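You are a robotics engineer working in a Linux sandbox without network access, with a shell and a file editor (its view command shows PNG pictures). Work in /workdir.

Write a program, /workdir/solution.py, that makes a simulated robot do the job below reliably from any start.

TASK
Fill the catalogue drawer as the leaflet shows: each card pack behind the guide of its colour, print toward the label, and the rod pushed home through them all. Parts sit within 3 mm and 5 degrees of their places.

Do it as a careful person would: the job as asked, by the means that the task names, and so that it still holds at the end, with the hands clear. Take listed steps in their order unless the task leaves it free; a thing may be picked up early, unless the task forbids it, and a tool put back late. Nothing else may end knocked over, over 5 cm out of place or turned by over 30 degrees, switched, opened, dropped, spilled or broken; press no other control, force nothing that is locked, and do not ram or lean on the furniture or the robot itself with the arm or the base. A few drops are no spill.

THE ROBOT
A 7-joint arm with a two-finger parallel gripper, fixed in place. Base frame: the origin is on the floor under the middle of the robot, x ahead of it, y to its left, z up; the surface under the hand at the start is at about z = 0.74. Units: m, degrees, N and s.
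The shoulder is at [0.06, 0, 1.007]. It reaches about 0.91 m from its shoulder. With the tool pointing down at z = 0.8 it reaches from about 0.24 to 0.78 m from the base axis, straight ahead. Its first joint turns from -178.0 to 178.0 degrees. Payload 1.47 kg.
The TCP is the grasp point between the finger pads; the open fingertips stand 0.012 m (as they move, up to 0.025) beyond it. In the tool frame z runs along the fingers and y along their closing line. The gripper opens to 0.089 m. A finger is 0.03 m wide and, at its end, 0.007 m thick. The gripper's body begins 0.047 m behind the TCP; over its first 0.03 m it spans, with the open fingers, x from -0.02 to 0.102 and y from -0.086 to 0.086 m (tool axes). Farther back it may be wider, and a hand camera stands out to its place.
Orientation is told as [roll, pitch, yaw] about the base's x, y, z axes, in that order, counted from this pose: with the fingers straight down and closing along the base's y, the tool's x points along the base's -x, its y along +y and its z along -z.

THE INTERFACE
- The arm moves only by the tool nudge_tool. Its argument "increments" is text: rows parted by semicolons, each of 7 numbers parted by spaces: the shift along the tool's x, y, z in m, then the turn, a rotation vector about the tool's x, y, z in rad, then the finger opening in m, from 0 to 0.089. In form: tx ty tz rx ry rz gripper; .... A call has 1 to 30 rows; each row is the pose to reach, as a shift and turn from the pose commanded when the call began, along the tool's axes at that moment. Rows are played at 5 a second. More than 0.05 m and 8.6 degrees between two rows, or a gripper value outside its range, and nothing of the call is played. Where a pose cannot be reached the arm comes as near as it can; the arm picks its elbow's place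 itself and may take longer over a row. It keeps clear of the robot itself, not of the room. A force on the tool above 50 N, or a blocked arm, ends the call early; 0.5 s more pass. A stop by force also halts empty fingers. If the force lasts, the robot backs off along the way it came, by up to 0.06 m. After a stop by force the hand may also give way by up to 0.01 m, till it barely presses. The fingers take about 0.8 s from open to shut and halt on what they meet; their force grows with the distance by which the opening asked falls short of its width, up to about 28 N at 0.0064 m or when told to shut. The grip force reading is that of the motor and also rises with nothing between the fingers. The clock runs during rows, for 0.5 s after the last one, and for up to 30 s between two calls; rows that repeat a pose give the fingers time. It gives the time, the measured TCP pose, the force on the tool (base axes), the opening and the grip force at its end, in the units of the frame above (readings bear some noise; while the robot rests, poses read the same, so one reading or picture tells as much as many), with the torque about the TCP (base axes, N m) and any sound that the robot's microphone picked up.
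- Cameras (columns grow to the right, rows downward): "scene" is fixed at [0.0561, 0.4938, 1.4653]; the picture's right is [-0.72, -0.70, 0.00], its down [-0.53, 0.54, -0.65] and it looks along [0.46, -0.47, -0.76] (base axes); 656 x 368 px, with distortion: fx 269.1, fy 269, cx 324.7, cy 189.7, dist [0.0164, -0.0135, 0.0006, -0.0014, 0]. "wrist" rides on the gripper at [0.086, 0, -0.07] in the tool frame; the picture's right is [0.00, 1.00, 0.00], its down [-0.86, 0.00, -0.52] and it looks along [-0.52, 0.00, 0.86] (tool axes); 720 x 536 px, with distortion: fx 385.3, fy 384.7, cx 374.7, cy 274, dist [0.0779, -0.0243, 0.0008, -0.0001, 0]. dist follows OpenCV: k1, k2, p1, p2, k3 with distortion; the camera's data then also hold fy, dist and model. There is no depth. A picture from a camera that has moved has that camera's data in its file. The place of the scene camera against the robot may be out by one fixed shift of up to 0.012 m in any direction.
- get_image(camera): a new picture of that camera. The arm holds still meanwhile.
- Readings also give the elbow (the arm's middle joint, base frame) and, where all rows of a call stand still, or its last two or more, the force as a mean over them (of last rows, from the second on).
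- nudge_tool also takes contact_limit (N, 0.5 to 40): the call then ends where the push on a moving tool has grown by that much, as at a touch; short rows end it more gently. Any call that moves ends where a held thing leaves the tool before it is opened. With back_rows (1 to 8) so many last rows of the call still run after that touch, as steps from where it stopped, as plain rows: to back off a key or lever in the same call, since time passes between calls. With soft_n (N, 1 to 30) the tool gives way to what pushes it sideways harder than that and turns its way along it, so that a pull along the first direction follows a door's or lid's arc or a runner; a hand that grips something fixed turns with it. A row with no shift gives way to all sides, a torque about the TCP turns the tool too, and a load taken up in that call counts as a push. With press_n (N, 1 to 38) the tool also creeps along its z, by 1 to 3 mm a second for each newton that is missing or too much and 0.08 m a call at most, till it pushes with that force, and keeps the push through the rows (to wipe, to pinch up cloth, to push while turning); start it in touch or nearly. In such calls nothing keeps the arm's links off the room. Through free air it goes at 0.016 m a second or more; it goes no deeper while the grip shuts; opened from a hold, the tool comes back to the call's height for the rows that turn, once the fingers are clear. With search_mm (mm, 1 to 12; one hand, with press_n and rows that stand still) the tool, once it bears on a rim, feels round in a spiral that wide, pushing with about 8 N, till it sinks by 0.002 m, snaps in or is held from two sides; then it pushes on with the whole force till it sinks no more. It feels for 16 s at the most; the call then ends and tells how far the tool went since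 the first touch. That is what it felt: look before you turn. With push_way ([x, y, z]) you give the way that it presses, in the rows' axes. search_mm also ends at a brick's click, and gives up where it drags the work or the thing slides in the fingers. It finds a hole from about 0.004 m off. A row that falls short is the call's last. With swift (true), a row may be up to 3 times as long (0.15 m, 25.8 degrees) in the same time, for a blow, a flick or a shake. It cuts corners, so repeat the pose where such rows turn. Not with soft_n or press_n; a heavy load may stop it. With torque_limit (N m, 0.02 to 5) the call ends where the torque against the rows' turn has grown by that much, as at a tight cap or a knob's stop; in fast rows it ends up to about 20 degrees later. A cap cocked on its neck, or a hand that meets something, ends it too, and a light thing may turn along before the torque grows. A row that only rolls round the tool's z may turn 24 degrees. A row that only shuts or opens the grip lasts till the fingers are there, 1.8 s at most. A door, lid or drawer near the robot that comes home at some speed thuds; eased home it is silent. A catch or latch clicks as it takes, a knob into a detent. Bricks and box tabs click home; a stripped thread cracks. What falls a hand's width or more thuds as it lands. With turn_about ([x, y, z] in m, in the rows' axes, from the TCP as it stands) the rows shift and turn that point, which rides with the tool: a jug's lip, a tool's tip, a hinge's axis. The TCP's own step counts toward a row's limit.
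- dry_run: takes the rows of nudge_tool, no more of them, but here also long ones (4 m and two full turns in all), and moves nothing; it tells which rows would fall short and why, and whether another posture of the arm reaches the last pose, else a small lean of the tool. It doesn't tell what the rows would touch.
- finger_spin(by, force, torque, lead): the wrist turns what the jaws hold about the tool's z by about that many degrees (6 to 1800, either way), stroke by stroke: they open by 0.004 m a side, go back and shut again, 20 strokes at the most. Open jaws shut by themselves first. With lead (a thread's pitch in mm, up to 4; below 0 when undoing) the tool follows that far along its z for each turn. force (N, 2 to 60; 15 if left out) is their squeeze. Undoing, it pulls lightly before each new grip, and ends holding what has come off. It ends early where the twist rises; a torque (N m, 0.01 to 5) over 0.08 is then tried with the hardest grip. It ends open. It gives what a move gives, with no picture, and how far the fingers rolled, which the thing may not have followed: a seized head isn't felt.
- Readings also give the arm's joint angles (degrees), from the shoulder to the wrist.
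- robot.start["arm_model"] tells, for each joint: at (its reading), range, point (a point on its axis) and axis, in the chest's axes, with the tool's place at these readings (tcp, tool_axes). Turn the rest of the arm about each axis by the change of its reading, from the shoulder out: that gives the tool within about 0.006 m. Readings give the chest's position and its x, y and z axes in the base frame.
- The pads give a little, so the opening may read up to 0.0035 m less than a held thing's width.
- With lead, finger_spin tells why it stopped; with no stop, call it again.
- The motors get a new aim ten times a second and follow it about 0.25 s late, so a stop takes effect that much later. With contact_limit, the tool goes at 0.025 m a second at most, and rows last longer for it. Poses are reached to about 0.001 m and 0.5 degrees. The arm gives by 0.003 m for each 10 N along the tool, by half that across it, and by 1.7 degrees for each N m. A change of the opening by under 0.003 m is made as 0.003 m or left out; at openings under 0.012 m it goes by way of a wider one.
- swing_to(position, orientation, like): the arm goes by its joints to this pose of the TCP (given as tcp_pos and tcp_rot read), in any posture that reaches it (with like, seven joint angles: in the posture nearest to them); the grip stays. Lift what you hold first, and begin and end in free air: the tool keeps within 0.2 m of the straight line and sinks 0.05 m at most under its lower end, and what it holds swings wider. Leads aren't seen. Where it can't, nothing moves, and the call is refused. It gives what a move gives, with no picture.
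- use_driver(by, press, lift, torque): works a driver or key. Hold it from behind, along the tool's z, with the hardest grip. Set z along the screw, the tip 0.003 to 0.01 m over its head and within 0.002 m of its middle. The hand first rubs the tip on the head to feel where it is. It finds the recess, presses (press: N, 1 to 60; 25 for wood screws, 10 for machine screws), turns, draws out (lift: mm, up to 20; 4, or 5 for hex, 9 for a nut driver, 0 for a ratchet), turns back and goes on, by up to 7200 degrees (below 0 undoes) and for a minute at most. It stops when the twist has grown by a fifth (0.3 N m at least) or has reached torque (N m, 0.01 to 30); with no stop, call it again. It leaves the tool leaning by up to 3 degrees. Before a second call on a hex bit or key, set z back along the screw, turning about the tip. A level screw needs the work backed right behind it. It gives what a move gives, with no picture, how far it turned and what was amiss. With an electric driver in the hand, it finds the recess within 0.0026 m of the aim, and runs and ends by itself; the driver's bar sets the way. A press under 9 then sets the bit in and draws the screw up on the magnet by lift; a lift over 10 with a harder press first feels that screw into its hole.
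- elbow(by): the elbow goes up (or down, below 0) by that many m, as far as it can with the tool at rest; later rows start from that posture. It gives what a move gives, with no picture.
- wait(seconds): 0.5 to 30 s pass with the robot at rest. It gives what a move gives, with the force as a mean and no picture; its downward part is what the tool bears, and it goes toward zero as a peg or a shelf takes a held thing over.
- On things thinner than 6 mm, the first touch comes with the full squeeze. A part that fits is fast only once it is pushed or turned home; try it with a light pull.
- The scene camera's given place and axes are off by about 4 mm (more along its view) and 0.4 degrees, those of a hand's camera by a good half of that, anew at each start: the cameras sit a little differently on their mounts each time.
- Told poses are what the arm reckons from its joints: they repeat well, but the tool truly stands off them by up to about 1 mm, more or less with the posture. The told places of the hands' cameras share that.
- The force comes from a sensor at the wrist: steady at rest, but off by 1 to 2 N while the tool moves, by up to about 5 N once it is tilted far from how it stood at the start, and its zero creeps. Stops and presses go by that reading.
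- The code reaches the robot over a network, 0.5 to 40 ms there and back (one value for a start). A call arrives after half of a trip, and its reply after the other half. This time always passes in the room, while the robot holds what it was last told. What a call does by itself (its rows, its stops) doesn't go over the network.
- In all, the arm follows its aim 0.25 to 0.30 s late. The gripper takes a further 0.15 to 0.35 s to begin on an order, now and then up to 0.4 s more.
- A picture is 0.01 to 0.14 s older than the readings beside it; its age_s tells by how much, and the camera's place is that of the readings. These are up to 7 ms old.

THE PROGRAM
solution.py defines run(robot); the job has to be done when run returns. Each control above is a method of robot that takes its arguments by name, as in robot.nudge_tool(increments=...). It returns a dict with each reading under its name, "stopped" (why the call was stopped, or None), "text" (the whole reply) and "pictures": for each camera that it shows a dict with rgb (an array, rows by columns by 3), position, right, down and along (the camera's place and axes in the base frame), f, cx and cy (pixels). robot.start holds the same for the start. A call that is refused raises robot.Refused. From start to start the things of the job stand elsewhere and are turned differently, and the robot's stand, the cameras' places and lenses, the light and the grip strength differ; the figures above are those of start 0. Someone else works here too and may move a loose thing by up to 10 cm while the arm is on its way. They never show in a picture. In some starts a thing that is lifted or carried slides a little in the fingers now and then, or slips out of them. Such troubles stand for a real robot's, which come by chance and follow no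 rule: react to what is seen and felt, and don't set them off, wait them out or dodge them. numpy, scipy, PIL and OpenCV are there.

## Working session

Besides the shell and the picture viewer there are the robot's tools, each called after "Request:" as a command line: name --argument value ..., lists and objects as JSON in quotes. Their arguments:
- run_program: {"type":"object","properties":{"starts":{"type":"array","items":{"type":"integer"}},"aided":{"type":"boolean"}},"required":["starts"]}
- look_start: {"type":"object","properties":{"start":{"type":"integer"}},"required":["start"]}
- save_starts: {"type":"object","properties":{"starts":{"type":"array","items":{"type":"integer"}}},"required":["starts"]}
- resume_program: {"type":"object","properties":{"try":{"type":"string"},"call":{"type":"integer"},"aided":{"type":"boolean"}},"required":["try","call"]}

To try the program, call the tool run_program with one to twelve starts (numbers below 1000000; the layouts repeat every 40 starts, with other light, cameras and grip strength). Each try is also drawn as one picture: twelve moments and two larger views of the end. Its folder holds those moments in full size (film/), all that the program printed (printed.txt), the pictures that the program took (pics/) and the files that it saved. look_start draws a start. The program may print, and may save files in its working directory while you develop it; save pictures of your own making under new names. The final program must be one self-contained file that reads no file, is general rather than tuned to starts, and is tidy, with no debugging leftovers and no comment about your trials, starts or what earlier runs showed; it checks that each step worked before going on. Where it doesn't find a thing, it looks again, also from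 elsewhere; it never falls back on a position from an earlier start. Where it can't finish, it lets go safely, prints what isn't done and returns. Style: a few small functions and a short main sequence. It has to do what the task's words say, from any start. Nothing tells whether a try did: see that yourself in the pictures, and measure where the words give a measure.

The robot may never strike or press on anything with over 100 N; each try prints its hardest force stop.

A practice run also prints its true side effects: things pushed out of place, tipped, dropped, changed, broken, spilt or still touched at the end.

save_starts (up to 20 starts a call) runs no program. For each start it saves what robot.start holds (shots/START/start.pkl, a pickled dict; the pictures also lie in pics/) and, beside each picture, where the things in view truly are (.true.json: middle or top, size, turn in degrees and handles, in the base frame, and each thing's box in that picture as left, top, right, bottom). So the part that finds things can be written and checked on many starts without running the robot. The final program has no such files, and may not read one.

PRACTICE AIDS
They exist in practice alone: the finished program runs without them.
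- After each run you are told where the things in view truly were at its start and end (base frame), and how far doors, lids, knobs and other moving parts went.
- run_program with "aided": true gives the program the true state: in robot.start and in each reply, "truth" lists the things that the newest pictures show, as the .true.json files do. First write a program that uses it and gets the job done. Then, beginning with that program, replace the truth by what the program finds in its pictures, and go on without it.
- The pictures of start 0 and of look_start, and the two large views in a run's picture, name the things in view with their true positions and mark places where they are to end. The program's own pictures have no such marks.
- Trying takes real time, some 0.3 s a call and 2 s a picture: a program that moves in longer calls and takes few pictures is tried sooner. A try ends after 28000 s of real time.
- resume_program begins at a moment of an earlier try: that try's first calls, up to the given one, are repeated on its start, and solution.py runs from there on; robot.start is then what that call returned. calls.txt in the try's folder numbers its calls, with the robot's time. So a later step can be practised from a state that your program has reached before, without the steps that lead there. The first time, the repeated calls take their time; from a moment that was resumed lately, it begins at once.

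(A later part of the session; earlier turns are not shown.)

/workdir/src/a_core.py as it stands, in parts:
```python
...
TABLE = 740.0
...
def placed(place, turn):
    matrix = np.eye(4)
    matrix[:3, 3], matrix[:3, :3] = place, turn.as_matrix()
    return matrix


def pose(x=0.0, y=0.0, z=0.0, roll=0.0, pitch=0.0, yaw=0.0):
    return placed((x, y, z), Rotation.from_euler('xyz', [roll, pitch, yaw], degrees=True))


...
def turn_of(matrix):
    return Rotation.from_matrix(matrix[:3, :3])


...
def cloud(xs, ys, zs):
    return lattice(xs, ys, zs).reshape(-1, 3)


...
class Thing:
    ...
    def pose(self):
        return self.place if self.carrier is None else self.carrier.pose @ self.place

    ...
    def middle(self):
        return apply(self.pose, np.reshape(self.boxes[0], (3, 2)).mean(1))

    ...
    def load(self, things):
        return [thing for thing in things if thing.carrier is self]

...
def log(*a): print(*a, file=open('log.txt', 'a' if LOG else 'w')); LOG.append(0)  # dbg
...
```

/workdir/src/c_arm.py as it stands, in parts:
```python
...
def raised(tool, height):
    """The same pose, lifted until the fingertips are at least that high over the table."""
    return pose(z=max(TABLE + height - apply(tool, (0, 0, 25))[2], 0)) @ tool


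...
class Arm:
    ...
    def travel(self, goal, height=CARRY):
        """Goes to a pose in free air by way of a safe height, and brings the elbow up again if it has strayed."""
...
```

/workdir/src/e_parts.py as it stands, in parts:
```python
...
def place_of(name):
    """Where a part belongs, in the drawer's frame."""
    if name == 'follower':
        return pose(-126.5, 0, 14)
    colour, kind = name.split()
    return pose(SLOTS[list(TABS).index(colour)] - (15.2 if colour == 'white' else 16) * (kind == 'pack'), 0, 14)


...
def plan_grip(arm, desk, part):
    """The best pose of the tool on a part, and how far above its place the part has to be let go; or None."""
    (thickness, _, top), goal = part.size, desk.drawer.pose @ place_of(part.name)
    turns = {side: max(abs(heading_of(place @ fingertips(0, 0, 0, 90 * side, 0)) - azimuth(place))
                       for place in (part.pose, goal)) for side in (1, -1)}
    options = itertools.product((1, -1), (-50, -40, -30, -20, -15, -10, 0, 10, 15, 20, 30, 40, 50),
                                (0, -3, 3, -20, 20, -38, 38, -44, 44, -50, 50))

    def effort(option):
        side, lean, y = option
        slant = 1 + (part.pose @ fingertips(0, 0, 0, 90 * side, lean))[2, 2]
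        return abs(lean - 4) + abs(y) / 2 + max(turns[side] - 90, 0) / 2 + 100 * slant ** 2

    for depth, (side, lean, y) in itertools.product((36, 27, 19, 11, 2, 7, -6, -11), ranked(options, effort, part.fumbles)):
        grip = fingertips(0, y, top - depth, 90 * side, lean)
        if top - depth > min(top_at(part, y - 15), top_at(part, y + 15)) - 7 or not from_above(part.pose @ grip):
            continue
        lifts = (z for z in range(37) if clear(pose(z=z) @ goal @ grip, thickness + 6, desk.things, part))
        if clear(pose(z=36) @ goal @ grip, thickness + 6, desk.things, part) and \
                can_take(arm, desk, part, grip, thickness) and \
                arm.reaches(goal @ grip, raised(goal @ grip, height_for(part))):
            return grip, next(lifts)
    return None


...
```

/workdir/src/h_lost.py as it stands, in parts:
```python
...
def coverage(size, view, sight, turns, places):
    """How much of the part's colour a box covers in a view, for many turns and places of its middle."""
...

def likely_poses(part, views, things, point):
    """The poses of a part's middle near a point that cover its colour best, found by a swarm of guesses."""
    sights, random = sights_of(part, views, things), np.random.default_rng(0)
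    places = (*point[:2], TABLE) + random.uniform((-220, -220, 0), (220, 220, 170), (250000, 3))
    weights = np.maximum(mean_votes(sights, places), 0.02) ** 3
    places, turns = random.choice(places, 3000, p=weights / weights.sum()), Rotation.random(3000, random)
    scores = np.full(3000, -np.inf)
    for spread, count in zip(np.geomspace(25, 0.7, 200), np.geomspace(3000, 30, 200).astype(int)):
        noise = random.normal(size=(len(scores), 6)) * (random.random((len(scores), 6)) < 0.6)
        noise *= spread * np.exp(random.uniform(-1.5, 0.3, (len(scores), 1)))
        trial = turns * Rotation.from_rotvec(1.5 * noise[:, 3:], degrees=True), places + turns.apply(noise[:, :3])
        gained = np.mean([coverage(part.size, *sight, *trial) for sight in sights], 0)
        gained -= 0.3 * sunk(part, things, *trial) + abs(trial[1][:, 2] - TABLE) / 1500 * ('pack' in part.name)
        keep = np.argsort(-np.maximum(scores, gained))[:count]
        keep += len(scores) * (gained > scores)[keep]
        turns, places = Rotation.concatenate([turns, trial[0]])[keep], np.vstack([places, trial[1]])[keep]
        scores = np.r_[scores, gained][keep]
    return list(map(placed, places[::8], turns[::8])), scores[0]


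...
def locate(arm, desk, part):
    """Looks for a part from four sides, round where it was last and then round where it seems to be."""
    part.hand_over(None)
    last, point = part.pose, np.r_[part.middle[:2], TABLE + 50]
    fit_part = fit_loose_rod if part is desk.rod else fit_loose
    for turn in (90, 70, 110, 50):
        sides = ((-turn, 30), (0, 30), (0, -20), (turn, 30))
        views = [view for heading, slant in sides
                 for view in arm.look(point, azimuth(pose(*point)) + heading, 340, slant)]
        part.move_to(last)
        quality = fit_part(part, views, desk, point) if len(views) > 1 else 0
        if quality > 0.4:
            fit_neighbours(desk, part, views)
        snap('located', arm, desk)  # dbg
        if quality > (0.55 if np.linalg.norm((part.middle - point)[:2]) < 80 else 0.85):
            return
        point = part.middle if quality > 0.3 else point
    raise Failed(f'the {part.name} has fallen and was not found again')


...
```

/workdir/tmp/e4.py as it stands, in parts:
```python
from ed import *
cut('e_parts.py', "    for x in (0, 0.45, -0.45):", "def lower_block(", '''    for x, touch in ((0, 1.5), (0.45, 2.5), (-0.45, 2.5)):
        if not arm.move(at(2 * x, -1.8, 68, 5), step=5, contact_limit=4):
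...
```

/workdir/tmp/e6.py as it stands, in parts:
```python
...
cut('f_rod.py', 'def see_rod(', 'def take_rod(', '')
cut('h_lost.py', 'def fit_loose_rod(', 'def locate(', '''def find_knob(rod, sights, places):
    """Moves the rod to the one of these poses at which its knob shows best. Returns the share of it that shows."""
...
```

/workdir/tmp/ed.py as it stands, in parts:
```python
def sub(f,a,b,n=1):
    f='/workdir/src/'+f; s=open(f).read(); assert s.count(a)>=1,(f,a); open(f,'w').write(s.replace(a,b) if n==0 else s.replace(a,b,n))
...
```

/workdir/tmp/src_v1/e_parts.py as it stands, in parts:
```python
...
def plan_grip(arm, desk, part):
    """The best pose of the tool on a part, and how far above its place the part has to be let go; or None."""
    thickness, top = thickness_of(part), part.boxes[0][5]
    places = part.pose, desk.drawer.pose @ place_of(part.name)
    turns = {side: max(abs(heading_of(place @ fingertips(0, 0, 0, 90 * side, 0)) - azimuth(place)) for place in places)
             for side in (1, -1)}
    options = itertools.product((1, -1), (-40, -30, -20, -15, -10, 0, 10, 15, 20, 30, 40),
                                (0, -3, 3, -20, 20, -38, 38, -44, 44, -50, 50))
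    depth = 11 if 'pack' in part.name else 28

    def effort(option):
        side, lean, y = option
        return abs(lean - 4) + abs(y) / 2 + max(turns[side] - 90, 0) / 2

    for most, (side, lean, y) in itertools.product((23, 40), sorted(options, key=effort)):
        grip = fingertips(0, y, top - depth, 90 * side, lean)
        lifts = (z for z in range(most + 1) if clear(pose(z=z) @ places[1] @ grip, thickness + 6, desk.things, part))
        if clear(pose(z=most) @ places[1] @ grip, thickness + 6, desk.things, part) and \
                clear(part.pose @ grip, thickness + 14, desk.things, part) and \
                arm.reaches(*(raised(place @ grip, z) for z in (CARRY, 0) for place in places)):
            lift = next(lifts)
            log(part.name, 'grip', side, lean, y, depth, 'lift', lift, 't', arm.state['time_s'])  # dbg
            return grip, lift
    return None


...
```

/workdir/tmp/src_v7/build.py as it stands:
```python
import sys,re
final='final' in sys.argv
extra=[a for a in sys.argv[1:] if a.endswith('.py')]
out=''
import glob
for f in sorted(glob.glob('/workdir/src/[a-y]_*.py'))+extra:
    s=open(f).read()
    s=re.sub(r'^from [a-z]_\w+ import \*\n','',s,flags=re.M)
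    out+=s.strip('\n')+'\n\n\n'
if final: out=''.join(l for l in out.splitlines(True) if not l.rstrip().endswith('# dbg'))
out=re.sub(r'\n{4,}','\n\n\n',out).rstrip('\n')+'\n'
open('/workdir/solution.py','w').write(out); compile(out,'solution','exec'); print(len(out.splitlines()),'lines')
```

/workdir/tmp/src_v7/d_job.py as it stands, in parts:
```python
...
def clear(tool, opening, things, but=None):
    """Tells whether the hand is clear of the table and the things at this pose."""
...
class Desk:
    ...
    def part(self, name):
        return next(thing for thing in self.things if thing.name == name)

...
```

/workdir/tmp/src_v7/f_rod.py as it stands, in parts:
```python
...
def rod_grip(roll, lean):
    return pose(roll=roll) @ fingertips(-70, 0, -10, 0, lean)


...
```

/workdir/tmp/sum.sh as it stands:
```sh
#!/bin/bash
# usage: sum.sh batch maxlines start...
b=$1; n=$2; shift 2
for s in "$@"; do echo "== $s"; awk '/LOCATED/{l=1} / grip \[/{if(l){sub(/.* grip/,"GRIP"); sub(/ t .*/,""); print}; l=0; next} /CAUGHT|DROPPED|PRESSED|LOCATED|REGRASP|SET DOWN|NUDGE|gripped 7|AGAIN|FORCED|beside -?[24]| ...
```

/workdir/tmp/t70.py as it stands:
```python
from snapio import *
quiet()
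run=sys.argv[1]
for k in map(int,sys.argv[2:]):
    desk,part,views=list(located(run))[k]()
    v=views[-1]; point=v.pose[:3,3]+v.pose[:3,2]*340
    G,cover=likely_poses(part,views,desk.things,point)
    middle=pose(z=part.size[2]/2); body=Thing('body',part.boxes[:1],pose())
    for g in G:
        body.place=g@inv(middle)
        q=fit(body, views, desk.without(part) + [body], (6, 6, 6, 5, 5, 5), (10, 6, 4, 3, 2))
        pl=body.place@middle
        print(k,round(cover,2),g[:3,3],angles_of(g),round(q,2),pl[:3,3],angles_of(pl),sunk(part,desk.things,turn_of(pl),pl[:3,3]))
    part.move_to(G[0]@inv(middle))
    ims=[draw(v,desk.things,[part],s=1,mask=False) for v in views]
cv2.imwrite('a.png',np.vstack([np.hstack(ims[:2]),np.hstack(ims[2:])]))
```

```bash
cd /workdir; rm -rf tmp/src_v8; cp -r src tmp/src_v8; cat tmp/ed.py; cd src; PYTHONPATH=/workdir/tmp python - <<'E'
from ed import *
sub('h_lost.py','''def likely_poses(part, views, things, point):''','''def resting_poses(part, sights, place):
    """For each way in which a part can rest on the table, the pose of its middle near a place that covers best."""
    options = cloud(range(-60, 61, 5), range(-60, 61, 5), range(0, 180, 10))
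    for way, side in zip((pose(pitch=90), pose(roll=90), pose()), part.size):
        turns = Rotation.from_rotvec(options * (0, 0, 1), degrees=True) * turn_of(way)
        places = options * (1, 1, 0) + (*place[:2], TABLE + side / 2)
        best = np.argmax(sum(coverage(part.size, *sight, turns, places) for sight in sights))
        yield placed(places[best], turns[best])


def likely_poses(part, views, things, point):''')
sub('h_lost.py','''    return list(map(placed, places[::8], turns[::8])), scores[0]''','''    return [*map(placed, places[::8], turns[::8]), *resting_poses(part, sights, places[0])], scores[0]''')
sub('h_lost.py','''        point = part.middle if quality > 0.3 else point''','''        if quality > 0.3:
            point[:2] = part.middle[:2]''')
sub('e_parts.py','''    (thickness, _, top), goal = part.size, desk.drawer.pose @ place_of(part.name)
''','''    (thickness, _, top), goal = part.size, desk.drawer.pose @ place_of(part.name)
    most = 6 if part.name == 'follower' else 36
''')
sub('e_parts.py','for z in range(37) if','for z in range(most + 1) if')
sub('e_parts.py','if clear(pose(z=36) @ goal','if clear(pose(z=most) @ goal')
E
cd ../tmp; python t70.py 045_start242 3 0 | cut -c1-120
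cat > x20.py <<'E'
def truth_offsets(robot, tag):
    things = robot.get_image(camera='scene')['truth']
    things = things['things'] if isinstance(things, dict) and 'things' in things else things
    import pickle; pickle.dump(things, open(f'truth_{tag}.pkl', 'wb'))
plain_run, plain_rod = run, thread_rod
def thread_rod(arm, desk):
    arm.travel(raised(desk.rod.pose @ rod_grip(0, 0), 300)); truth_offsets(arm.robot, 'filled'); plain_rod(arm, desk)
def run(robot):
    plain_run(robot); truth_offsets(robot, 'end')
E
cd ../src; python build.py ../tmp/x20.py
```

```text
def sub(f,a,b,n=1):
    f='/workdir/src/'+f; s=open(f).read(); assert s.count(a)>=1,(f,a); open(f,'w').write(s.replace(a,b) if n==0 else s.replace(a,b,n))
def cut(f,a,b,new):
    f='/workdir/src/'+f; s=open(f).read(); i=s.index(a); j=s.index(b,i) if b else len(s); open(f,'w').write(s[:i]+new+s[j:])
3 0.09 [551.51 208.19 742.13] [-143.12  -85.56 -158.69] 0.06 [551.78 207.42 743.07] [-140.16  -86.81 -162.54] 0.0
3 0.09 [534.06 204.75 739.08] [122.32 -89.1  117.39] 0.02 [534.75 205.77 728.48] [149.46 -82.54  91.55] 1.0
3 0.09 [536.25 202.62 745.05] [  3.44 -84.84  55.17] 0.11 [536.83 199.49 739.24] [-61.78 -84.7  118.1 ] 0.33333333333333
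3 0.09 [544.88 207.54 740.09] [-132.45   87.91  -87.55] 0.14 [544.48 206.91 739.38] [-130.69   86.92  -86.19] 0.08333333
3 0.09 [536.51 198.19 752.  ] [-60.  90.   0.] 0.16 [538.89 194.59 754.12] [-29.41  88.09  29.27] 0.0
3 0.09 [556.51 193.19 802.5 ] [90.  0. 60.] 0.28 [556.45 193.17 803.09] [92.09 -0.08 57.32] 0.0
3 0.09 [541.51 198.19 777.5 ] [ 0.  0. 60.] 0.37 [541.25 200.24 778.75] [-1.21 -3.37 57.33] 0.0
0 0.19 [559.24 184.06 795.  ] [-46.27  48.94 170.82] 0.14 [560.13 184.26 793.13] [-50.19  48.95 169.1 ] 0.0
0 0.19 [559.03 185.17 795.19] [-63.48  72.33 158.57] 0.06 [558.65 183.46 794.72] [-72.04  67.84 153.  ] 0.0
0 0.19 [559.33 187.76 802.86] [-152.56  -59.21    6.2 ] 0.02 [560.26 186.62 804.17] [-152.79  -60.14    7.44] 0.0
0 0.19 [568.14 186.5  801.2 ] [-101.12  -66.47  -48.58] 0.06 [567.85 185.64 803.49] [-97.79 -65.67 -51.13] 0.0
0 0.19 [544.24 174.06 752.  ] [-40.  90.   0.] 0.07 [546.08 172.08 751.39] [ 80.55  88.51 120.24] 0.08333333333333333
0 0.19 [574.24 179.06 802.5 ] [90.  0. 60.] 0.96 [576.87 180.02 802.48] [90.01 -0.06 57.19] 0.0
0 0.19 [549.24 174.06 777.5 ] [ 0.  0. 50.] 0.2 [550.76 175.03 779.07] [ 2.93 -1.89 49.17] 0.0
1692 lines
```

Request:
run_program --starts '[252,253,254,255,256,257,258,259,260,261,262,263]' --aided true

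```text
start 252: the program ran to its end; ended at 718 s after 449 calls; force stops 0; side effects: none; picture: runs/046_start252/film.png
truly, at the start (base frame, m): catalogue drawer middle [0.576, -0.073, 0.787], turned -92.0 degrees; guide card middle [0.448, -0.459, 0.793], turned -109.0 degrees; card pack middle [0.622, 0.238, 0.783], turned -88.0 degrees; guide card middle [0.413, -0.561, 0.793], turned -109.0 degrees; card pack middle [0.397, 0.348, 0.783], turned -90.0 degrees; guide card middle [0.484, -0.357, 0.793], turned -109.0 degrees; card pack middle [0.397, 0.18, 0.783], turned -90.0 degrees; guide card middle [0.436, -0.493, 0.793], turned -109.0 degrees; card pack middle [0.624, 0.182, 0.783], turned -88.0 degrees; guide card middle [0.472, -0.391, 0.793], turned -109.0 degrees; card pack middle [0.397, 0.236, 0.783], turned -90.0 degrees; guide card middle [0.425, -0.527, 0.793], turned -109.0 degrees; card pack middle [0.621, 0.294, 0.783], turned -88.0 degrees; guide card middle [0.46, -0.425, 0.793], turned -109.0 degrees; card pack middle [0.397, 0.292, 0.783], turned -90.0 degrees; follower block middle [0.625, 0.126, 0.785], turned -88.0 degrees
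truly, at the end (base frame, m): catalogue drawer middle [0.576, -0.073, 0.787], turned -88.0 degrees; guide card middle [0.58, -0.175, 0.801], turned -88.0 degrees; card pack middle [0.58, -0.158, 0.791], turned -88.0 degrees; guide card middle [0.579, -0.143, 0.801], turned -88.0 degrees; card pack middle [0.577, -0.126, 0.791], turned -88.0 degrees; guide card middle [0.577, -0.111, 0.801], turned -88.0 degrees; card pack middle [0.576, -0.095, 0.791], turned -87.0 degrees; guide card middle [0.576, -0.079, 0.801], turned -88.0 degrees; card pack middle [0.576, -0.062, 0.791], turned -88.0 degrees; guide card middle [0.575, -0.047, 0.801], turned -88.0 degrees; card pack middle [0.574, -0.03, 0.791], turned -88.0 degrees; guide card middle [0.574, -0.015, 0.801], turned -88.0 degrees; card pack middle [0.573, 0.003, 0.791], turned -88.0 degrees; guide card middle [0.573, 0.016, 0.801], turned -88.0 degrees; card pack middle [0.572, 0.032, 0.791], turned -87.0 degrees; follower block middle [0.57, 0.053, 0.793], turned -88.0 degrees
The drawer is filled and the rod is home.

start 253: the program ran to its end; ended at 1272 s after 650 calls; force stops 0; side effects: none; picture: runs/046_start253/film.png
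truly, at the start (base frame, m): catalogue drawer middle [0.576, -0.085, 0.787], turned -80.0 degrees; guide card middle [0.425, -0.422, 0.793], turned -106.0 degrees; card pack middle [0.598, 0.259, 0.783], turned -60.0 degrees; guide card middle [0.396, -0.526, 0.793], turned -106.0 degrees; card pack middle [0.389, 0.331, 0.783], turned -91.0 degrees; guide card middle [0.455, -0.318, 0.793], turned -106.0 degrees; card pack middle [0.388, 0.163, 0.783], turned -91.0 degrees; guide card middle [0.415, -0.456, 0.793], turned -106.0 degrees; card pack middle [0.626, 0.211, 0.783], turned -60.0 degrees; guide card middle [0.445, -0.353, 0.793], turned -106.0 degrees; card pack middle [0.388, 0.219, 0.783], turned -91.0 degrees; guide card middle [0.405, -0.491, 0.793], turned -106.0 degrees; card pack middle [0.569, 0.307, 0.783], turned -60.0 degrees; guide card middle [0.435, -0.387, 0.793], turned -106.0 degrees; card pack middle [0.389, 0.275, 0.783], turned -91.0 degrees; follower block middle [0.654, 0.162, 0.785], turned -60.0 degrees
truly, at the end (base frame, m): catalogue drawer middle [0.576, -0.087, 0.787], turned -80.0 degrees; guide card middle [0.595, -0.187, 0.801], turned -80.0 degrees; card pack middle [0.592, -0.169, 0.791], turned -80.0 degrees; guide card middle [0.589, -0.156, 0.801], turned -80.0 degrees; card pack middle [0.585, -0.139, 0.791], turned -79.0 degrees; guide card middle [0.582, -0.124, 0.801], turned -80.0 degrees; card pack middle [0.58, -0.108, 0.791], turned -80.0 degrees; guide card middle [0.578, -0.092, 0.801], turned -80.0 degrees; card pack middle [0.575, -0.076, 0.791], turned -80.0 degrees; guide card middle [0.572, -0.061, 0.801], turned -80.0 degrees; card pack middle [0.568, -0.045, 0.791], turned -80.0 degrees;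 guide card middle [0.566, -0.029, 0.801], turned -80.0 degrees; card pack middle [0.564, -0.015, 0.791], turned -80.0 degrees; guide card middle [0.561, 0.002, 0.801], turned -80.0 degrees; card pack middle [0.557, 0.017, 0.791], turned -78.0 degrees; follower block middle [0.553, 0.037, 0.793], turned -80.0 degrees
The drawer is filled and the rod is home.

start 254: the program ran to its end; ended at 717 s after 437 calls; force stops 0; side effects: none; picture: runs/046_start254/film.png
truly, at the start (base frame, m): catalogue drawer middle [0.681, -0.13, 0.787], turned -79.0 degrees; guide card middle [0.589, -0.442, 0.793], turned -98.0 degrees; card pack middle [0.722, 0.217, 0.783], turned -99.0 degrees; guide card middle [0.574, -0.549, 0.793], turned -98.0 degrees; card pack middle [0.48, 0.278, 0.783], turned -83.0 degrees; guide card middle [0.604, -0.335, 0.793], turned -98.0 degrees; card pack middle [0.499, 0.112, 0.783], turned -83.0 degrees; guide card middle [0.584, -0.478, 0.793], turned -98.0 degrees; card pack middle [0.713, 0.162, 0.783], turned -99.0 degrees; guide card middle [0.599, -0.371, 0.793], turned -98.0 degrees; card pack middle [0.492, 0.167, 0.783], turned -83.0 degrees; guide card middle [0.579, -0.513, 0.793], turned -98.0 degrees; card pack middle [0.73, 0.272, 0.783], turned -99.0 degrees; guide card middle [0.594, -0.407, 0.793], turned -98.0 degrees; card pack middle [0.486, 0.223, 0.783], turned -83.0 degrees; follower block middle [0.705, 0.106, 0.785], turned -99.0 degrees
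truly, at the end (base frame, m): catalogue drawer middle [0.695, -0.096, 0.787], turned -85.0 degrees; guide card middle [0.704, -0.197, 0.801], turned -85.0 degrees; card pack middle [0.704, -0.182, 0.791], turned -85.0 degrees; guide card middle [0.701, -0.165, 0.801], turned -85.0 degrees; card pack middle [0.699, -0.15, 0.791], turned -85.0 degrees; guide card middle [0.699, -0.133, 0.801], turned -85.0 degrees; card pack middle [0.696, -0.119, 0.791], turned -85.0 degrees; guide card middle [0.696, -0.101, 0.801], turned -85.0 degrees; card pack middle [0.695, -0.086, 0.791], turned -85.0 degrees; guide card middle [0.693, -0.07, 0.801], turned -85.0 degrees; card pack middle [0.69, -0.053, 0.791], turned -85.0 degrees; guide card middle [0.69, -0.038, 0.801], turned -85.0 degrees; card pack middle [0.688, -0.023, 0.791], turned -85.0 degrees; guide card middle [0.687, -0.006, 0.801], turned -85.0 degrees; card pack middle [0.685, 0.009, 0.791], turned -85.0 degrees; follower block middle [0.684, 0.03, 0.793], turned -85.0 degrees
The drawer is filled and the rod is home.

start 255: the program ran to its end; ended at 1091 s after 561 calls; force stops 0; side effects: none; picture: runs/046_start255/film.png
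truly, at the start (base frame, m): catalogue drawer middle [0.551, 0.015, 0.787], turned -113.0 degrees; guide card middle [0.414, -0.375, 0.793], turned -63.0 degrees; card pack middle [0.653, 0.382, 0.783], turned -115.0 degrees; guide card middle [0.463, -0.471, 0.793], turned -63.0 degrees; card pack middle [0.326, 0.403, 0.783], turned -89.0 degrees; guide card middle [0.365, -0.279, 0.793], turned -63.0 degrees; card pack middle [0.328, 0.235, 0.783], turned -89.0 degrees; guide card middle [0.43, -0.407, 0.793], turned -63.0 degrees; card pack middle [0.63, 0.331, 0.783], turned -115.0 degrees; guide card middle [0.381, -0.311, 0.793], turned -63.0 degrees; card pack middle [0.327, 0.291, 0.783], turned -89.0 degrees; guide card middle [0.447, -0.439, 0.793], turned -63.0 degrees; card pack middle [0.677, 0.433, 0.783], turned -115.0 degrees; guide card middle [0.398, -0.343, 0.793], turned -63.0 degrees; card pack middle [0.326, 0.347, 0.783], turned -89.0 degrees; follower block middle [0.607, 0.28, 0.785], turned -115.0 degrees
truly, at the end (base frame, m): catalogue drawer middle [0.551, 0.014, 0.787], turned -89.0 degrees; guide card middle [0.555, -0.084, 0.822], turned -88.0 degrees; card pack middle [0.653, 0.382, 0.783], turned -115.0 degrees; guide card middle [0.555, -0.086, 0.822], turned -88.0 degrees; card pack middle [0.553, -0.04, 0.791], turned -89.0 degrees; guide card middle [0.552, -0.023, 0.801], turned -89.0 degrees; card pack middle [0.552, -0.01, 0.791], turned -89.0 degrees; guide card middle [0.551, 0.009, 0.801], turned -89.0 degrees; card pack middle [0.552, 0.024, 0.791], turned -89.0 degrees; guide card middle [0.551, 0.04, 0.801], turned -89.0 degrees; card pack middle [0.55, 0.057, 0.791], turned -89.0 degrees; guide card middle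 [0.55, 0.073, 0.801], turned -89.0 degrees; card pack middle [0.549, 0.092, 0.791], turned -89.0 degrees; guide card middle [0.55, 0.105, 0.801], turned -89.0 degrees; card pack middle [0.55, 0.12, 0.791], turned -88.0 degrees; follower block middle [0.55, 0.141, 0.793], turned -89.0 degrees
Stopped, as the green guide has fallen and was not found again. Not in place: green guide, red guide, red pack, rod

start 256: the program ran to its end; ended at 772 s after 465 calls; force stops 0; side effects: none; picture: runs/046_start256/film.png
truly, at the start (base frame, m): catalogue drawer middle [0.678, -0.093, 0.787], turned -65.0 degrees; guide card middle [0.548, -0.421, 0.793], turned -60.0 degrees; card pack middle [0.718, 0.273, 0.783], turned -108.0 degrees; guide card middle [0.602, -0.514, 0.793], turned -60.0 degrees; card pack middle [0.476, 0.297, 0.783], turned -81.0 degrees; guide card middle [0.494, -0.327, 0.793], turned -60.0 degrees; card pack middle [0.501, 0.131, 0.783], turned -81.0 degrees; guide card middle [0.566, -0.452, 0.793], turned -60.0 degrees; card pack middle [0.701, 0.22, 0.783], turned -108.0 degrees; guide card middle [0.512, -0.358, 0.793], turned -60.0 degrees; card pack middle [0.493, 0.186, 0.783], turned -81.0 degrees; guide card middle [0.584, -0.483, 0.793], turned -60.0 degrees; card pack middle [0.735, 0.326, 0.783], turned -108.0 degrees; guide card middle [0.53, -0.39, 0.793], turned -60.0 degrees; card pack middle [0.484, 0.242, 0.783], turned -81.0 degrees; follower block middle [0.683, 0.167, 0.785], turned -108.0 degrees
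truly, at the end (base frame, m): catalogue drawer middle [0.679, -0.092, 0.787], turned -84.0 degrees; guide card middle [0.691, -0.193, 0.801], turned -84.0 degrees; card pack middle [0.69, -0.177, 0.791], turned -84.0 degrees; guide card middle [0.688, -0.161, 0.801], turned -83.0 degrees; card pack middle [0.685, -0.146, 0.791], turned -83.0 degrees; guide card middle [0.684, -0.129, 0.801], turned -84.0 degrees; card pack middle [0.682, -0.114, 0.791], turned -84.0 degrees; guide card middle [0.681, -0.098, 0.801], turned -84.0 degrees; card pack middle [0.678, -0.082, 0.791], turned -83.0 degrees; guide card middle [0.676, -0.066, 0.801], turned -84.0 degrees; card pack middle [0.674, -0.05, 0.791], turned -84.0 degrees; guide card middle [0.672, -0.034, 0.801], turned -84.0 degrees; card pack middle [0.67, -0.016, 0.791], turned -84.0 degrees; guide card middle [0.669, -0.003, 0.801], turned -84.0 degrees; card pack middle [0.668, 0.013, 0.791], turned -84.0 degrees; follower block middle [0.665, 0.033, 0.793], turned -84.0 degrees
The drawer is filled and the rod is home.

start 257: the program ran to its end; ended at 676 s after 426 calls; force stops 0; side effects: none; picture: runs/046_start257/film.png
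truly, at the start (base frame, m): catalogue drawer middle [0.626, -0.089, 0.787], turned -89.0 degrees; guide card middle [0.433, -0.376, 0.793], turned -93.0 degrees; card pack middle [0.689, 0.266, 0.783], turned -102.0 degrees; guide card middle [0.428, -0.484, 0.793], turned -93.0 degrees; card pack middle [0.458, 0.329, 0.783], turned -94.0 degrees; guide card middle [0.438, -0.268, 0.793], turned -93.0 degrees; card pack middle [0.446, 0.162, 0.783], turned -94.0 degrees; guide card middle [0.431, -0.412, 0.793], turned -93.0 degrees; card pack middle [0.677, 0.211, 0.783], turned -102.0 degrees; guide card middle [0.436, -0.304, 0.793], turned -93.0 degrees; card pack middle [0.45, 0.217, 0.783], turned -94.0 degrees; guide card middle [0.43, -0.448, 0.793], turned -93.0 degrees; card pack middle [0.7, 0.321, 0.783], turned -102.0 degrees; guide card middle [0.434, -0.34, 0.793], turned -93.0 degrees; card pack middle [0.454, 0.273, 0.783], turned -94.0 degrees; follower block middle [0.665, 0.156, 0.785], turned -102.0 degrees
truly, at the end (base frame, m): catalogue drawer middle [0.627, -0.089, 0.787], turned -90.0 degrees; guide card middle [0.628, -0.191, 0.801], turned -90.0 degrees; card pack middle [0.628, -0.174, 0.791], turned -90.0 degrees; guide card middle [0.627, -0.158, 0.801], turned -90.0 degrees; card pack middle [0.626, -0.142, 0.791], turned -90.0 degrees; guide card middle [0.627, -0.126, 0.801], turned -90.0 degrees; card pack middle [0.627, -0.107, 0.791], turned -90.0 degrees; guide card middle [0.627, -0.094, 0.801], turned -90.0 degrees; card pack middle [0.628, -0.075, 0.791], turned -90.0 degrees; guide card middle [0.628, -0.062, 0.801], turned -90.0 degrees; card pack middle [0.626, -0.047, 0.791], turned -90.0 degrees; guide card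 middle [0.627, -0.03, 0.801], turned -90.0 degrees; card pack middle [0.627, -0.012, 0.791], turned -90.0 degrees; guide card middle [0.628, 0.001, 0.801], turned -90.0 degrees; card pack middle [0.627, 0.017, 0.791], turned -91.0 degrees; follower block middle [0.628, 0.037, 0.793], turned -90.0 degrees
The drawer is filled and the rod is home.

start 258: the program ran to its end; ended at 1091 s after 416 calls; force stops 0; side effects: none; picture: runs/046_start258/film.png
truly, at the start (base frame, m): catalogue drawer middle [0.624, -0.064, 0.787], turned 79.0 degrees; guide card middle [0.564, -0.443, 0.793], turned -81.0 degrees; card pack middle [0.686, 0.267, 0.783], turned -98.0 degrees; guide card middle [0.58, -0.55, 0.793], turned -81.0 degrees; card pack middle [0.425, 0.323, 0.783], turned -91.0 degrees; guide card middle [0.548, -0.336, 0.793], turned -81.0 degrees; card pack middle [0.422, 0.155, 0.783], turned -91.0 degrees; guide card middle [0.569, -0.479, 0.793], turned -81.0 degrees; card pack middle [0.678, 0.211, 0.783], turned -98.0 degrees; guide card middle [0.553, -0.372, 0.793], turned -81.0 degrees; card pack middle [0.423, 0.211, 0.783], turned -91.0 degrees; guide card middle [0.574, -0.514, 0.793], turned -81.0 degrees; card pack middle [0.694, 0.322, 0.783], turned -98.0 degrees; guide card middle [0.558, -0.408, 0.793], turned -81.0 degrees; card pack middle [0.424, 0.267, 0.783], turned -91.0 degrees; follower block middle [0.67, 0.156, 0.785], turned -98.0 degrees
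truly, at the end (base frame, m): catalogue drawer middle [0.616, -0.061, 0.787], turned 102.0 degrees; guide card middle [0.531, -0.418, 0.793], turned -103.0 degrees; card pack middle [0.686, 0.266, 0.783], turned -98.0 degrees; guide card middle [0.505, -0.524, 0.793], turned -103.0 degrees; card pack middle [0.425, 0.323, 0.783], turned -91.0 degrees; guide card middle [0.553, -0.313, 0.793], turned -104.0 degrees; card pack middle [0.422, 0.155, 0.783], turned -91.0 degrees; guide card middle [0.522, -0.454, 0.793], turned -103.0 degrees; card pack middle [0.678, 0.211, 0.783], turned -98.0 degrees; guide card middle [0.6, -0.029, 0.755], turned 103.0 degrees; card pack middle [0.423, 0.211, 0.783], turned -91.0 degrees; guide card middle [0.628, -0.118, 0.801], turned 102.0 degrees; card pack middle [0.632, -0.13, 0.791], turned 102.0 degrees; guide card middle [0.635, -0.149, 0.801], turned 102.0 degrees; card pack middle [0.639, -0.164, 0.791], turned 103.0 degrees; follower block middle [0.644, -0.184, 0.793], turned 103.0 degrees
Stopped, as the orange guide cannot be taken as it lies. Not in place: orange guide, orange pack, blue guide, blue pack, yellow guide, yellow pack, green guide, green pack, red guide, red pack, rod

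start 259: the program ran to its end; ended at 808 s after 491 calls; force stops 0; side effects: none; picture: runs/046_start259/film.png
truly, at the start (base frame, m): catalogue drawer middle [0.623, -0.048, 0.787], turned -77.0 degrees; guide card middle [0.541, -0.381, 0.793], turned -124.0 degrees; card pack middle [0.679, 0.307, 0.783], turned -101.0 degrees; guide card middle [0.48, -0.47, 0.793], turned -124.0 degrees; card pack middle [0.432, 0.365, 0.783], turned -93.0 degrees; guide card middle [0.602, -0.291, 0.793], turned -124.0 degrees; card pack middle [0.423, 0.197, 0.783], turned -93.0 degrees; guide card middle [0.521, -0.41, 0.793], turned -124.0 degrees; card pack middle [0.668, 0.252, 0.783], turned -101.0 degrees; guide card middle [0.582, -0.321, 0.793], turned -124.0 degrees; card pack middle [0.426, 0.253, 0.783], turned -93.0 degrees; guide card middle [0.501, -0.44, 0.793], turned -124.0 degrees; card pack middle [0.689, 0.362, 0.783], turned -101.0 degrees; guide card middle [0.561, -0.351, 0.793], turned -124.0 degrees; card pack middle [0.429, 0.309, 0.783], turned -93.0 degrees; follower block middle [0.657, 0.197, 0.785], turned -101.0 degrees
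truly, at the end (base frame, m): catalogue drawer middle [0.623, -0.048, 0.787], turned -73.0 degrees; guide card middle [0.652, -0.146, 0.801], turned -73.0 degrees; card pack middle [0.648, -0.13, 0.791], turned -73.0 degrees; guide card middle [0.643, -0.115, 0.801], turned -73.0 degrees; card pack middle [0.638, -0.1, 0.791], turned -74.0 degrees; guide card middle [0.634, -0.084, 0.801], turned -73.0 degrees; card pack middle [0.629, -0.068, 0.791], turned -74.0 degrees; guide card middle [0.624, -0.053, 0.801], turned -73.0 degrees; card pack middle [0.619, -0.035, 0.791], turned -73.0 degrees; guide card middle [0.615, -0.022, 0.801], turned -73.0 degrees; card pack middle [0.61, -0.009, 0.791], turned -73.0 degrees; guide card middle [0.605, 0.008, 0.801], turned -73.0 degrees; card pack middle [0.601, 0.023, 0.791], turned -73.0 degrees; guide card middle [0.596, 0.038, 0.801], turned -73.0 degrees; card pack middle [0.592, 0.052, 0.791], turned -72.0 degrees; follower block middle [0.586, 0.073, 0.793], turned -73.0 degrees
The drawer is filled and the rod is home.

start 260: the program ran to its end; ended at 922 s after 542 calls; force stops 0; side effects: none; picture: runs/046_start260/film.png
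truly, at the start (base frame, m): catalogue drawer middle [0.574, -0.055, 0.787], turned -84.0 degrees; guide card middle [0.521, -0.375, 0.793], turned -72.0 degrees; card pack middle [0.592, 0.325, 0.783], turned -69.0 degrees; guide card middle [0.554, -0.478, 0.793], turned -72.0 degrees; card pack middle [0.381, 0.362, 0.783], turned -81.0 degrees; guide card middle [0.488, -0.272, 0.793], turned -72.0 degrees; card pack middle [0.406, 0.196, 0.783], turned -81.0 degrees; guide card middle [0.532, -0.409, 0.793], turned -72.0 degrees; card pack middle [0.612, 0.273, 0.783], turned -69.0 degrees; guide card middle [0.499, -0.306, 0.793], turned -72.0 degrees; card pack middle [0.398, 0.252, 0.783], turned -81.0 degrees; guide card middle [0.543, -0.444, 0.793], turned -72.0 degrees; card pack middle [0.573, 0.378, 0.783], turned -69.0 degrees; guide card middle [0.51, -0.341, 0.793], turned -72.0 degrees; card pack middle [0.389, 0.307, 0.783], turned -81.0 degrees; follower block middle [0.632, 0.22, 0.785], turned -69.0 degrees
truly, at the end (base frame, m): catalogue drawer middle [0.573, -0.054, 0.787], turned -78.0 degrees; guide card middle [0.594, -0.154, 0.801], turned -78.0 degrees; card pack middle [0.591, -0.136, 0.791], turned -78.0 degrees; guide card middle [0.588, -0.123, 0.801], turned -78.0 degrees; card pack middle [0.583, -0.104, 0.791], turned -79.0 degrees; guide card middle [0.58, -0.091, 0.801], turned -79.0 degrees; card pack middle [0.577, -0.075, 0.791], turned -78.0 degrees; guide card middle [0.574, -0.06, 0.801], turned -78.0 degrees; card pack middle [0.571, -0.041, 0.791], turned -78.0 degrees; guide card middle [0.568, -0.028, 0.801], turned -78.0 degrees; card pack middle [0.564, -0.012, 0.791], turned -78.0 degrees; guide card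 middle [0.562, 0.003, 0.801], turned -78.0 degrees; card pack middle [0.559, 0.018, 0.791], turned -79.0 degrees; guide card middle [0.555, 0.034, 0.801], turned -78.0 degrees; card pack middle [0.552, 0.049, 0.791], turned -78.0 degrees; follower block middle [0.548, 0.069, 0.793], turned -78.0 degrees
The drawer is filled and the rod is home.

start 261: the program ran to its end; ended at 692 s after 438 calls; force stops 0; side effects: none; picture: runs/046_start261/film.png
truly, at the start (base frame, m): catalogue drawer middle [0.596, -0.05, 0.787], turned -78.0 degrees; guide card middle [0.563, -0.376, 0.793], turned -69.0 degrees; card pack middle [0.67, 0.314, 0.783], turned -89.0 degrees; guide card middle [0.602, -0.476, 0.793], turned -69.0 degrees; card pack middle [0.459, 0.348, 0.783], turned -92.0 degrees; guide card middle [0.524, -0.275, 0.793], turned -69.0 degrees; card pack middle [0.454, 0.18, 0.783], turned -92.0 degrees; guide card middle [0.576, -0.409, 0.793], turned -69.0 degrees; card pack middle [0.671, 0.258, 0.783], turned -89.0 degrees; guide card middle [0.537, -0.309, 0.793], turned -69.0 degrees; card pack middle [0.455, 0.236, 0.783], turned -92.0 degrees; guide card middle [0.589, -0.443, 0.793], turned -69.0 degrees; card pack middle [0.669, 0.37, 0.783], turned -89.0 degrees; guide card middle [0.55, -0.342, 0.793], turned -69.0 degrees; card pack middle [0.457, 0.292, 0.783], turned -92.0 degrees; follower block middle [0.673, 0.202, 0.785], turned -89.0 degrees
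truly, at the end (base frame, m): catalogue drawer middle [0.596, -0.05, 0.787], turned -75.0 degrees; guide card middle [0.623, -0.148, 0.801], turned -75.0 degrees; card pack middle [0.619, -0.132, 0.791], turned -75.0 degrees; guide card middle [0.615, -0.117, 0.801], turned -75.0 degrees; card pack middle [0.61, -0.101, 0.791], turned -74.0 degrees; guide card middle [0.606, -0.086, 0.801], turned -75.0 degrees; card pack middle [0.602, -0.07, 0.791], turned -74.0 degrees; guide card middle [0.598, -0.055, 0.801], turned -75.0 degrees; card pack middle [0.594, -0.039, 0.791], turned -75.0 degrees; guide card middle [0.589, -0.024, 0.801], turned -75.0 degrees; card pack middle [0.584, -0.009, 0.791], turned -75.0 degrees; guide card middle [0.581, 0.007, 0.801], turned -75.0 degrees; card pack middle [0.577, 0.022, 0.791], turned -75.0 degrees; guide card middle [0.572, 0.037, 0.801], turned -75.0 degrees; card pack middle [0.569, 0.051, 0.791], turned -75.0 degrees; follower block middle [0.563, 0.073, 0.793], turned -75.0 degrees
The drawer is filled and the rod is home.

start 262: the program ran to its end; ended at 800 s after 491 calls; force stops 0; side effects: none; picture: runs/046_start262/film.png
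truly, at the start (base frame, m): catalogue drawer middle [0.6, -0.052, 0.787], turned -110.0 degrees; guide card middle [0.399, -0.388, 0.793], turned -88.0 degrees; card pack middle [0.661, 0.279, 0.783], turned -86.0 degrees; guide card middle [0.403, -0.496, 0.793], turned -88.0 degrees; card pack middle [0.38, 0.309, 0.783], turned -93.0 degrees; guide card middle [0.396, -0.28, 0.793], turned -88.0 degrees; card pack middle [0.37, 0.141, 0.783], turned -93.0 degrees; guide card middle [0.401, -0.424, 0.793], turned -88.0 degrees; card pack middle [0.664, 0.223, 0.783], turned -86.0 degrees; guide card middle [0.397, -0.316, 0.793], turned -88.0 degrees; card pack middle [0.373, 0.197, 0.783], turned -93.0 degrees; guide card middle [0.402, -0.46, 0.793], turned -88.0 degrees; card pack middle [0.657, 0.335, 0.783], turned -86.0 degrees; guide card middle [0.398, -0.352, 0.793], turned -88.0 degrees; card pack middle [0.377, 0.253, 0.783], turned -93.0 degrees; follower block middle [0.668, 0.167, 0.785], turned -86.0 degrees
truly, at the end (base frame, m): catalogue drawer middle [0.6, -0.051, 0.787], turned -102.0 degrees; guide card middle [0.579, -0.151, 0.801], turned -102.0 degrees; card pack middle [0.583, -0.133, 0.791], turned -101.0 degrees; guide card middle [0.586, -0.119, 0.801], turned -102.0 degrees; card pack middle [0.589, -0.102, 0.791], turned -102.0 degrees; guide card middle [0.593, -0.088, 0.801], turned -102.0 degrees; card pack middle [0.595, -0.072, 0.791], turned -102.0 degrees; guide card middle [0.599, -0.057, 0.801], turned -102.0 degrees; card pack middle [0.603, -0.04, 0.791], turned -102.0 degrees; guide card middle [0.606, -0.025, 0.801], turned -102.0 degrees; card pack middle [0.608, -0.009, 0.791], turned -102.0 degrees; guide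 card middle [0.612, 0.006, 0.801], turned -102.0 degrees; card pack middle [0.616, 0.019, 0.791], turned -102.0 degrees; guide card middle [0.619, 0.037, 0.801], turned -102.0 degrees; card pack middle [0.622, 0.052, 0.791], turned -101.0 degrees; follower block middle [0.627, 0.072, 0.793], turned -101.0 degrees
The drawer is filled and the rod is home.

start 263: the program ran to its end; ended at 716 s after 453 calls; force stops 0; side effects: none; picture: runs/046_start263/film.png
truly, at the start (base frame, m): catalogue drawer middle [0.553, -0.014, 0.787], turned -112.0 degrees; guide card middle [0.421, -0.351, 0.793], turned -87.0 degrees; card pack middle [0.614, 0.327, 0.783], turned -75.0 degrees; guide card middle [0.427, -0.459, 0.793], turned -87.0 degrees; card pack middle [0.342, 0.362, 0.783], turned -94.0 degrees; guide card middle [0.416, -0.243, 0.793], turned -87.0 degrees; card pack middle [0.331, 0.194, 0.783], turned -94.0 degrees; guide card middle [0.423, -0.387, 0.793], turned -87.0 degrees; card pack middle [0.629, 0.273, 0.783], turned -75.0 degrees; guide card middle [0.418, -0.279, 0.793], turned -87.0 degrees; card pack middle [0.335, 0.25, 0.783], turned -94.0 degrees; guide card middle [0.425, -0.423, 0.793], turned -87.0 degrees; card pack middle [0.599, 0.381, 0.783], turned -75.0 degrees; guide card middle [0.42, -0.315, 0.793], turned -87.0 degrees; card pack middle [0.338, 0.306, 0.783], turned -94.0 degrees; follower block middle [0.643, 0.219, 0.785], turned -75.0 degrees
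truly, at the end (base frame, m): catalogue drawer middle [0.553, -0.014, 0.787], turned -92.0 degrees; guide card middle [0.548, -0.116, 0.801], turned -92.0 degrees; card pack middle [0.55, -0.099, 0.791], turned -92.0 degrees; guide card middle [0.55, -0.084, 0.801], turned -92.0 degrees; card pack middle [0.551, -0.068, 0.791], turned -92.0 degrees; guide card middle [0.552, -0.052, 0.801], turned -92.0 degrees; card pack middle [0.552, -0.037, 0.791], turned -92.0 degrees; guide card middle [0.553, -0.02, 0.801], turned -92.0 degrees; card pack middle [0.554, -0.003, 0.791], turned -92.0 degrees; guide card middle [0.554, 0.012, 0.801], turned -92.0 degrees; card pack middle [0.553, 0.026, 0.791], turned -92.0 degrees; guide card middle [0.555, 0.044, 0.801], turned -92.0 degrees; card pack middle [0.556, 0.06, 0.791], turned -93.0 degrees; guide card middle [0.556, 0.076, 0.801], turned -92.0 degrees; card pack middle [0.557, 0.091, 0.791], turned -93.0 degrees; follower block middle [0.557, 0.112, 0.793], turned -92.0 degrees
The drawer is filled and the rod is home.
```

```bash
cd /workdir/tmp; cat > tol.py <<'E'
import sys,glob,pickle,re,numpy as np,os
np.set_printoptions(precision=1,suppress=True,linewidth=200,formatter={'float':lambda v:'%4.1f'%v})
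cols=['red','green','yellow','blue','orange','purple','white']
def offs(f):
    T=pickle.load(open(f,'rb'))
    g=np.array([t['centre'][:2] for t in T if t['name']=='guide card'])*1000; p=np.array([t['centre'][:2] for t in T if t['name'] in('card pack','follower block')])*1000
    d=np.array([t['centre'][:2] for t in T if 'drawer' in t['name']][0])*1000
    if len(g)!=7 or len(p)!=8: return None
    s=102-32*np.arange(7); u=np.polyfit(s,g,1)[0]; u/=np.linalg.norm(u)
    return (g-d)@u-s,(p-d)@u-np.r_[s-16,-126.5]
A=[];B=[];C=[];G=[]
for d in sorted(sum((glob.glob(f'/workdir/runs/{b}_*') for b in sys.argv[1:]),[])):
    if not os.path.exists(d+'/truth_filled.pkl'): continue
    seen={}
    for l in open(d+'/log.txt'):
        if ' grip [' in l: name=l.split(' grip')[0]
        if 'placed' in l: seen[name]=[float(x) for x in re.findall(r'-?\d+\.?\d*',l)][1]
    a,b=offs(d+'/truth_filled.pkl'),offs(d+'/truth_end.pkl')
    c=np.array([seen[c+' pack'] for c in cols]+[seen['follower']])
    print(d[-3:],'seen',c,'filled',a and a[1],'end',b and b[1],'g',b and round(b[0].mean(),1))
    if a and b: A.append(a[1]);B.append(b[1]);C.append(c);G.append(b[0])
for n,X in(('seen',C),('filled',A),('end',B),('guides',G)): print(n,np.mean(X,0),np.std(X,0))
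E
python tol.py 046; cd ..; tmp/sum.sh 046 30 253 255 258 259 260 | grep -v "^FORCED\|^PRESSED\|^$" | cut -c1-330
```

```text
252 seen [-0.2  0.1  0.4 -0.6 -0.5 -1.4  0.3  0.3] filled [-0.9  0.0 -0.0 -1.0 -1.0 -2.1  0.9  0.4] end [-0.9 -1.0 -0.0 -1.0 -1.0 -2.1  0.9  0.4] g 0.1
253 seen [-1.6 -0.5  0.1 -0.6  0.1  1.2 -0.4 -0.0] filled [-2.5 -1.2 -0.6 -1.0 -0.8  1.0  0.3  0.4] end [-2.5 -1.2 -0.6 -1.0 -0.8  1.0  0.3  0.4] g -0.4
254 seen [ 0.5  0.7  1.0 -0.0 -0.4  0.5  0.1  0.5] filled [ 0.5  0.1  1.0  0.0 -1.3  0.7  0.5  0.0] end [ 0.5  0.1  1.0  0.0 -1.3  0.7  0.5  0.0] g -0.5
256 seen [-0.2  0.6  0.1  0.6 -0.1 -1.7 -0.3  0.9] filled [-0.3  0.3  0.2  0.9 -0.3 -2.5  0.4  0.7] end [-0.3  0.3  0.2 -0.0 -0.3 -2.5  0.4  0.7] g -0.2
257 seen [-0.2  0.1  0.2 -2.0  0.5 -2.2 -0.1  0.3] filled [-1.0 -1.0 -0.0 -3.0  0.0 -3.0  0.0  0.5] end [-1.0 -1.0 -4.0 -4.0  0.0 -3.0  0.0  0.5] g -0.7
259 seen [ 0.2  1.0  0.4 -0.8  1.1 -0.1  0.7 -0.3] filled [-0.3  0.1 -0.2 -1.4  0.9 -0.3  1.3 -0.0] end [-0.3  0.1 -1.1 -3.6  0.9 -0.3  1.3 -0.0] g -0.5
260 seen [-0.7 -1.8  0.2 -1.9 -0.7  1.1  0.3  0.4] filled [-2.1 -3.0 -0.6 -2.9 -1.0  0.7  0.9  1.0] end [-2.1 -3.0 -0.6 -3.1 -1.0  0.7  0.9  1.0] g 0.0
261 seen [ 0.1 -0.1 -0.2 -0.4  0.2  0.1  0.3 -0.6] filled [-0.8 -1.1 -1.1 -1.1  0.2 -0.5  1.5 -0.8] end [-0.8 -1.1 -1.1 -1.1 -0.7 -0.5  1.5 -0.8] g -0.6
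262 seen [-1.2 -1.2 -0.2 -0.8 -0.4  1.8  0.2  0.0] filled [-2.3 -1.8 -0.4 -1.4 -0.7  2.2  0.7  0.6] end [-2.3 -1.8 -0.4 -1.4 -0.7  2.2  0.7  0.6] g -0.2
263 seen [-0.3  0.4  0.9 -0.2  1.7 -0.1  0.1  0.1] filled [-0.9  0.0  1.0 -0.0  2.0 -0.1  0.9  0.4] end [-0.9  0.0  1.0 -1.0  2.0 -0.1  0.9  0.4] g 0.0
seen [-0.4 -0.1  0.3 -0.7  0.1 -0.1  0.1  0.2] [ 0.6  0.8  0.4  0.8  0.7  1.3  0.3  0.4]
filled [-1.1 -0.8 -0.1 -1.1 -0.2 -0.4  0.7  0.3] [ 0.9  1.0  0.7  1.2  1.0  1.6  0.4  0.5]
end [-1.1 -0.9 -0.6 -1.6 -0.3 -0.4  0.7  0.3] [ 0.9  1.0  1.4  1.4  1.0  1.6  0.4  0.5]
guides [-0.1 -0.2 -0.5 -0.4 -0.5 -0.5  0.1] [ 0.3  0.5  0.3  0.5  0.4  0.4  0.4]
== 253
CAUGHT white guide 69 | down 30 | LOC 0.78 0.55 [625 -133 793] [43 51 -78] | REGRASP 75 [153 1 -39] [90 23 0.] | GRIP [9 44 37] [90 0. 60] |  gripped 76 20 [-0, -0, 0.1] | down 1 | LOC 1 0.57 [619 -114 754] [36 89 -136]
NUDGE white guide [582 -119 756] [-5 44 0.] [180 0. 49] | LOC 0.98 0.58 [619 -115 754] [7 89 -166]
WAIT white guide | GRIP [0. 0. 48] [180 0. 90] | LOC 1 0.58 [619 -115 754] [4 89 -168]
NUDGE white guide [582 -119 756] [18 41 0.] [180 0. 49] | LOC 1 0.58 [619 -114 755] [57 89 -115] | REGRASP 75 [-179 -14 96] [90 23 0.] | GRIP [4 -2 37] [-90 0. -105] |  gripped 76 20 [1, -0, 2] | down 0.9 | LOC 0.82 0.34 [630 -175 815] [90 24 -80] | GRIP [0. 44 48] [180 20 90] |  corner True 0.45 -2
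CAUGHT purple guide 73 | down 33 | LOC 0.83 0.42 [621 -137 788] [43 43 -72] | GRIP [0. 44 73] [180 20 90]
AGAIN drawer 0.81 [2 0.4] 0.3
CAUGHT purple guide 57 | down 6 | LOC 0.85 0.24 [627 -173 788] [30 14 -78] | GRIP [0. 50 39] [180 10 90] |  beside 2 |  beside -2
== 255
CAUGHT green guide 49 | down 23 | LOC 1 0.08 [547 -39 741] [178 90 0.]
WAIT green guide | GRIP [0. 0. 48] [180 0. 90] | LOC 1 0.21 [553 -39 741] [179 90 0.]
WAIT green guide | GRIP [0. 0. 48] [180 0. 90]
CAUGHT red guide 75 | down 43 | LOC 0.83 0.15 [547 -39 741] [178 90 0.]
WAIT red guide | LOC 0.85 0.0 [554 -51 753] [0.2 0.5 90] | GRIP [0. 0. 86] [-180 30 -90] | LOC 0.0 0.02 [554 -50 753] [-0 0. 90] | LOC 0.76 0.02 [548 -51 753] [-0 0.6 90] | GRIP [0. 0. 86] [-180 30 -90] | LOC 0.0 0.01 [552 -50 754] [1 -0 91] | LOC 0.0 0.01 [548 -50 754] [0.4 -0 90] | LOC 0.0 0.01 [553 -51 753] [-0 0.5 90] | LOC 
== 258
AGAIN guide stand 0.73 [-1 -6] 2
AGAIN guide stand 0.72 [-0 -5] 2
DROPPED stopped in row 4: [671 150 949] 240
FAILED a part slipped out of the fingers | LOC 0.92 0.22 [673 157 745] [0.1 0.5 -98] | GRIP [0. 0. 51] [180 0. 90]
DROPPED stopped in row 5: [686 297 948] 452
FAILED a part slipped out of the fingers | LOC 0.95 0.58 [704 337 772] [-171 -75 84] | REGRASP 75 [160 -41 16] [-90 0. 0.] | GRIP [-4 5 37] [-90 0. 45] |  gripped 75 17 [-1, -0, -2] | down -0 | LOC 0.86 0.55 [629 60 896] [-90 -0 102] | GRIP [0. 3 48] [180 15 -90]
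CAUGHT orange guide 74 | down 33 | LOC 0.99 0.42 [647 -39 755] [87 89 -105]
NUDGE orange guide [610 -30 756] [30 33 0.] [180 -12 -78] | LOC 0.99 0.47 [647 -39 755] [-103 89 63]
WAIT orange guide
WAIT orange pack
WAIT blue guide
WAIT blue pack
WAIT yellow guide
WAIT yellow pack
WAIT green guide
WAIT green pack
WAIT red guide | LOC 0.99 0.46 [647 -38 755] [-105 89 61]
NUDGE orange guide [610 -30 756] [-43 9 0.] [180 -12 -63] | LOC 0.99 0.45 [647 -38 755] [-159 89 8]
WAIT orange guide | LOC 1 0.46 [646 -38 754] [-29 89 138]
NUDGE orange guide [610 -30 755] [-13 43 0.] [180 -12 86] | LOC 0.99 0.46 [646 -38 755] [-25 89 141]
WAIT orange guide
WAIT red pack
== 259
AGAIN drawer 0.84 [64 -0] -0
CAUGHT purple pack 49 | down 3 | LOC 0.92 0.57 [649 -161 834] [-0 -0 -72] | GRIP [0. 0. 48] [180 0. 90]
== 260
CAUGHT green guide 39 | down 23 | LOC 0.76 0.1 [613 -133 784] [29 23 -76] | GRIP [0. 50 48] [180 10 90]
DROPPED stopped in row 4: [526 -354 949] 682
FAILED a part slipped out of the fingers | LOC 0.73 0.12 [520 -373 750] [0.2 3 -72] | GRIP [0. 0. 48] [180 0. 90]
CAUGHT red guide 59 | down 15 | LOC 0.85 0.14 [617 -142 787] [27 13 -78] | GRIP [0. 38 48] [180 0. 90]
```

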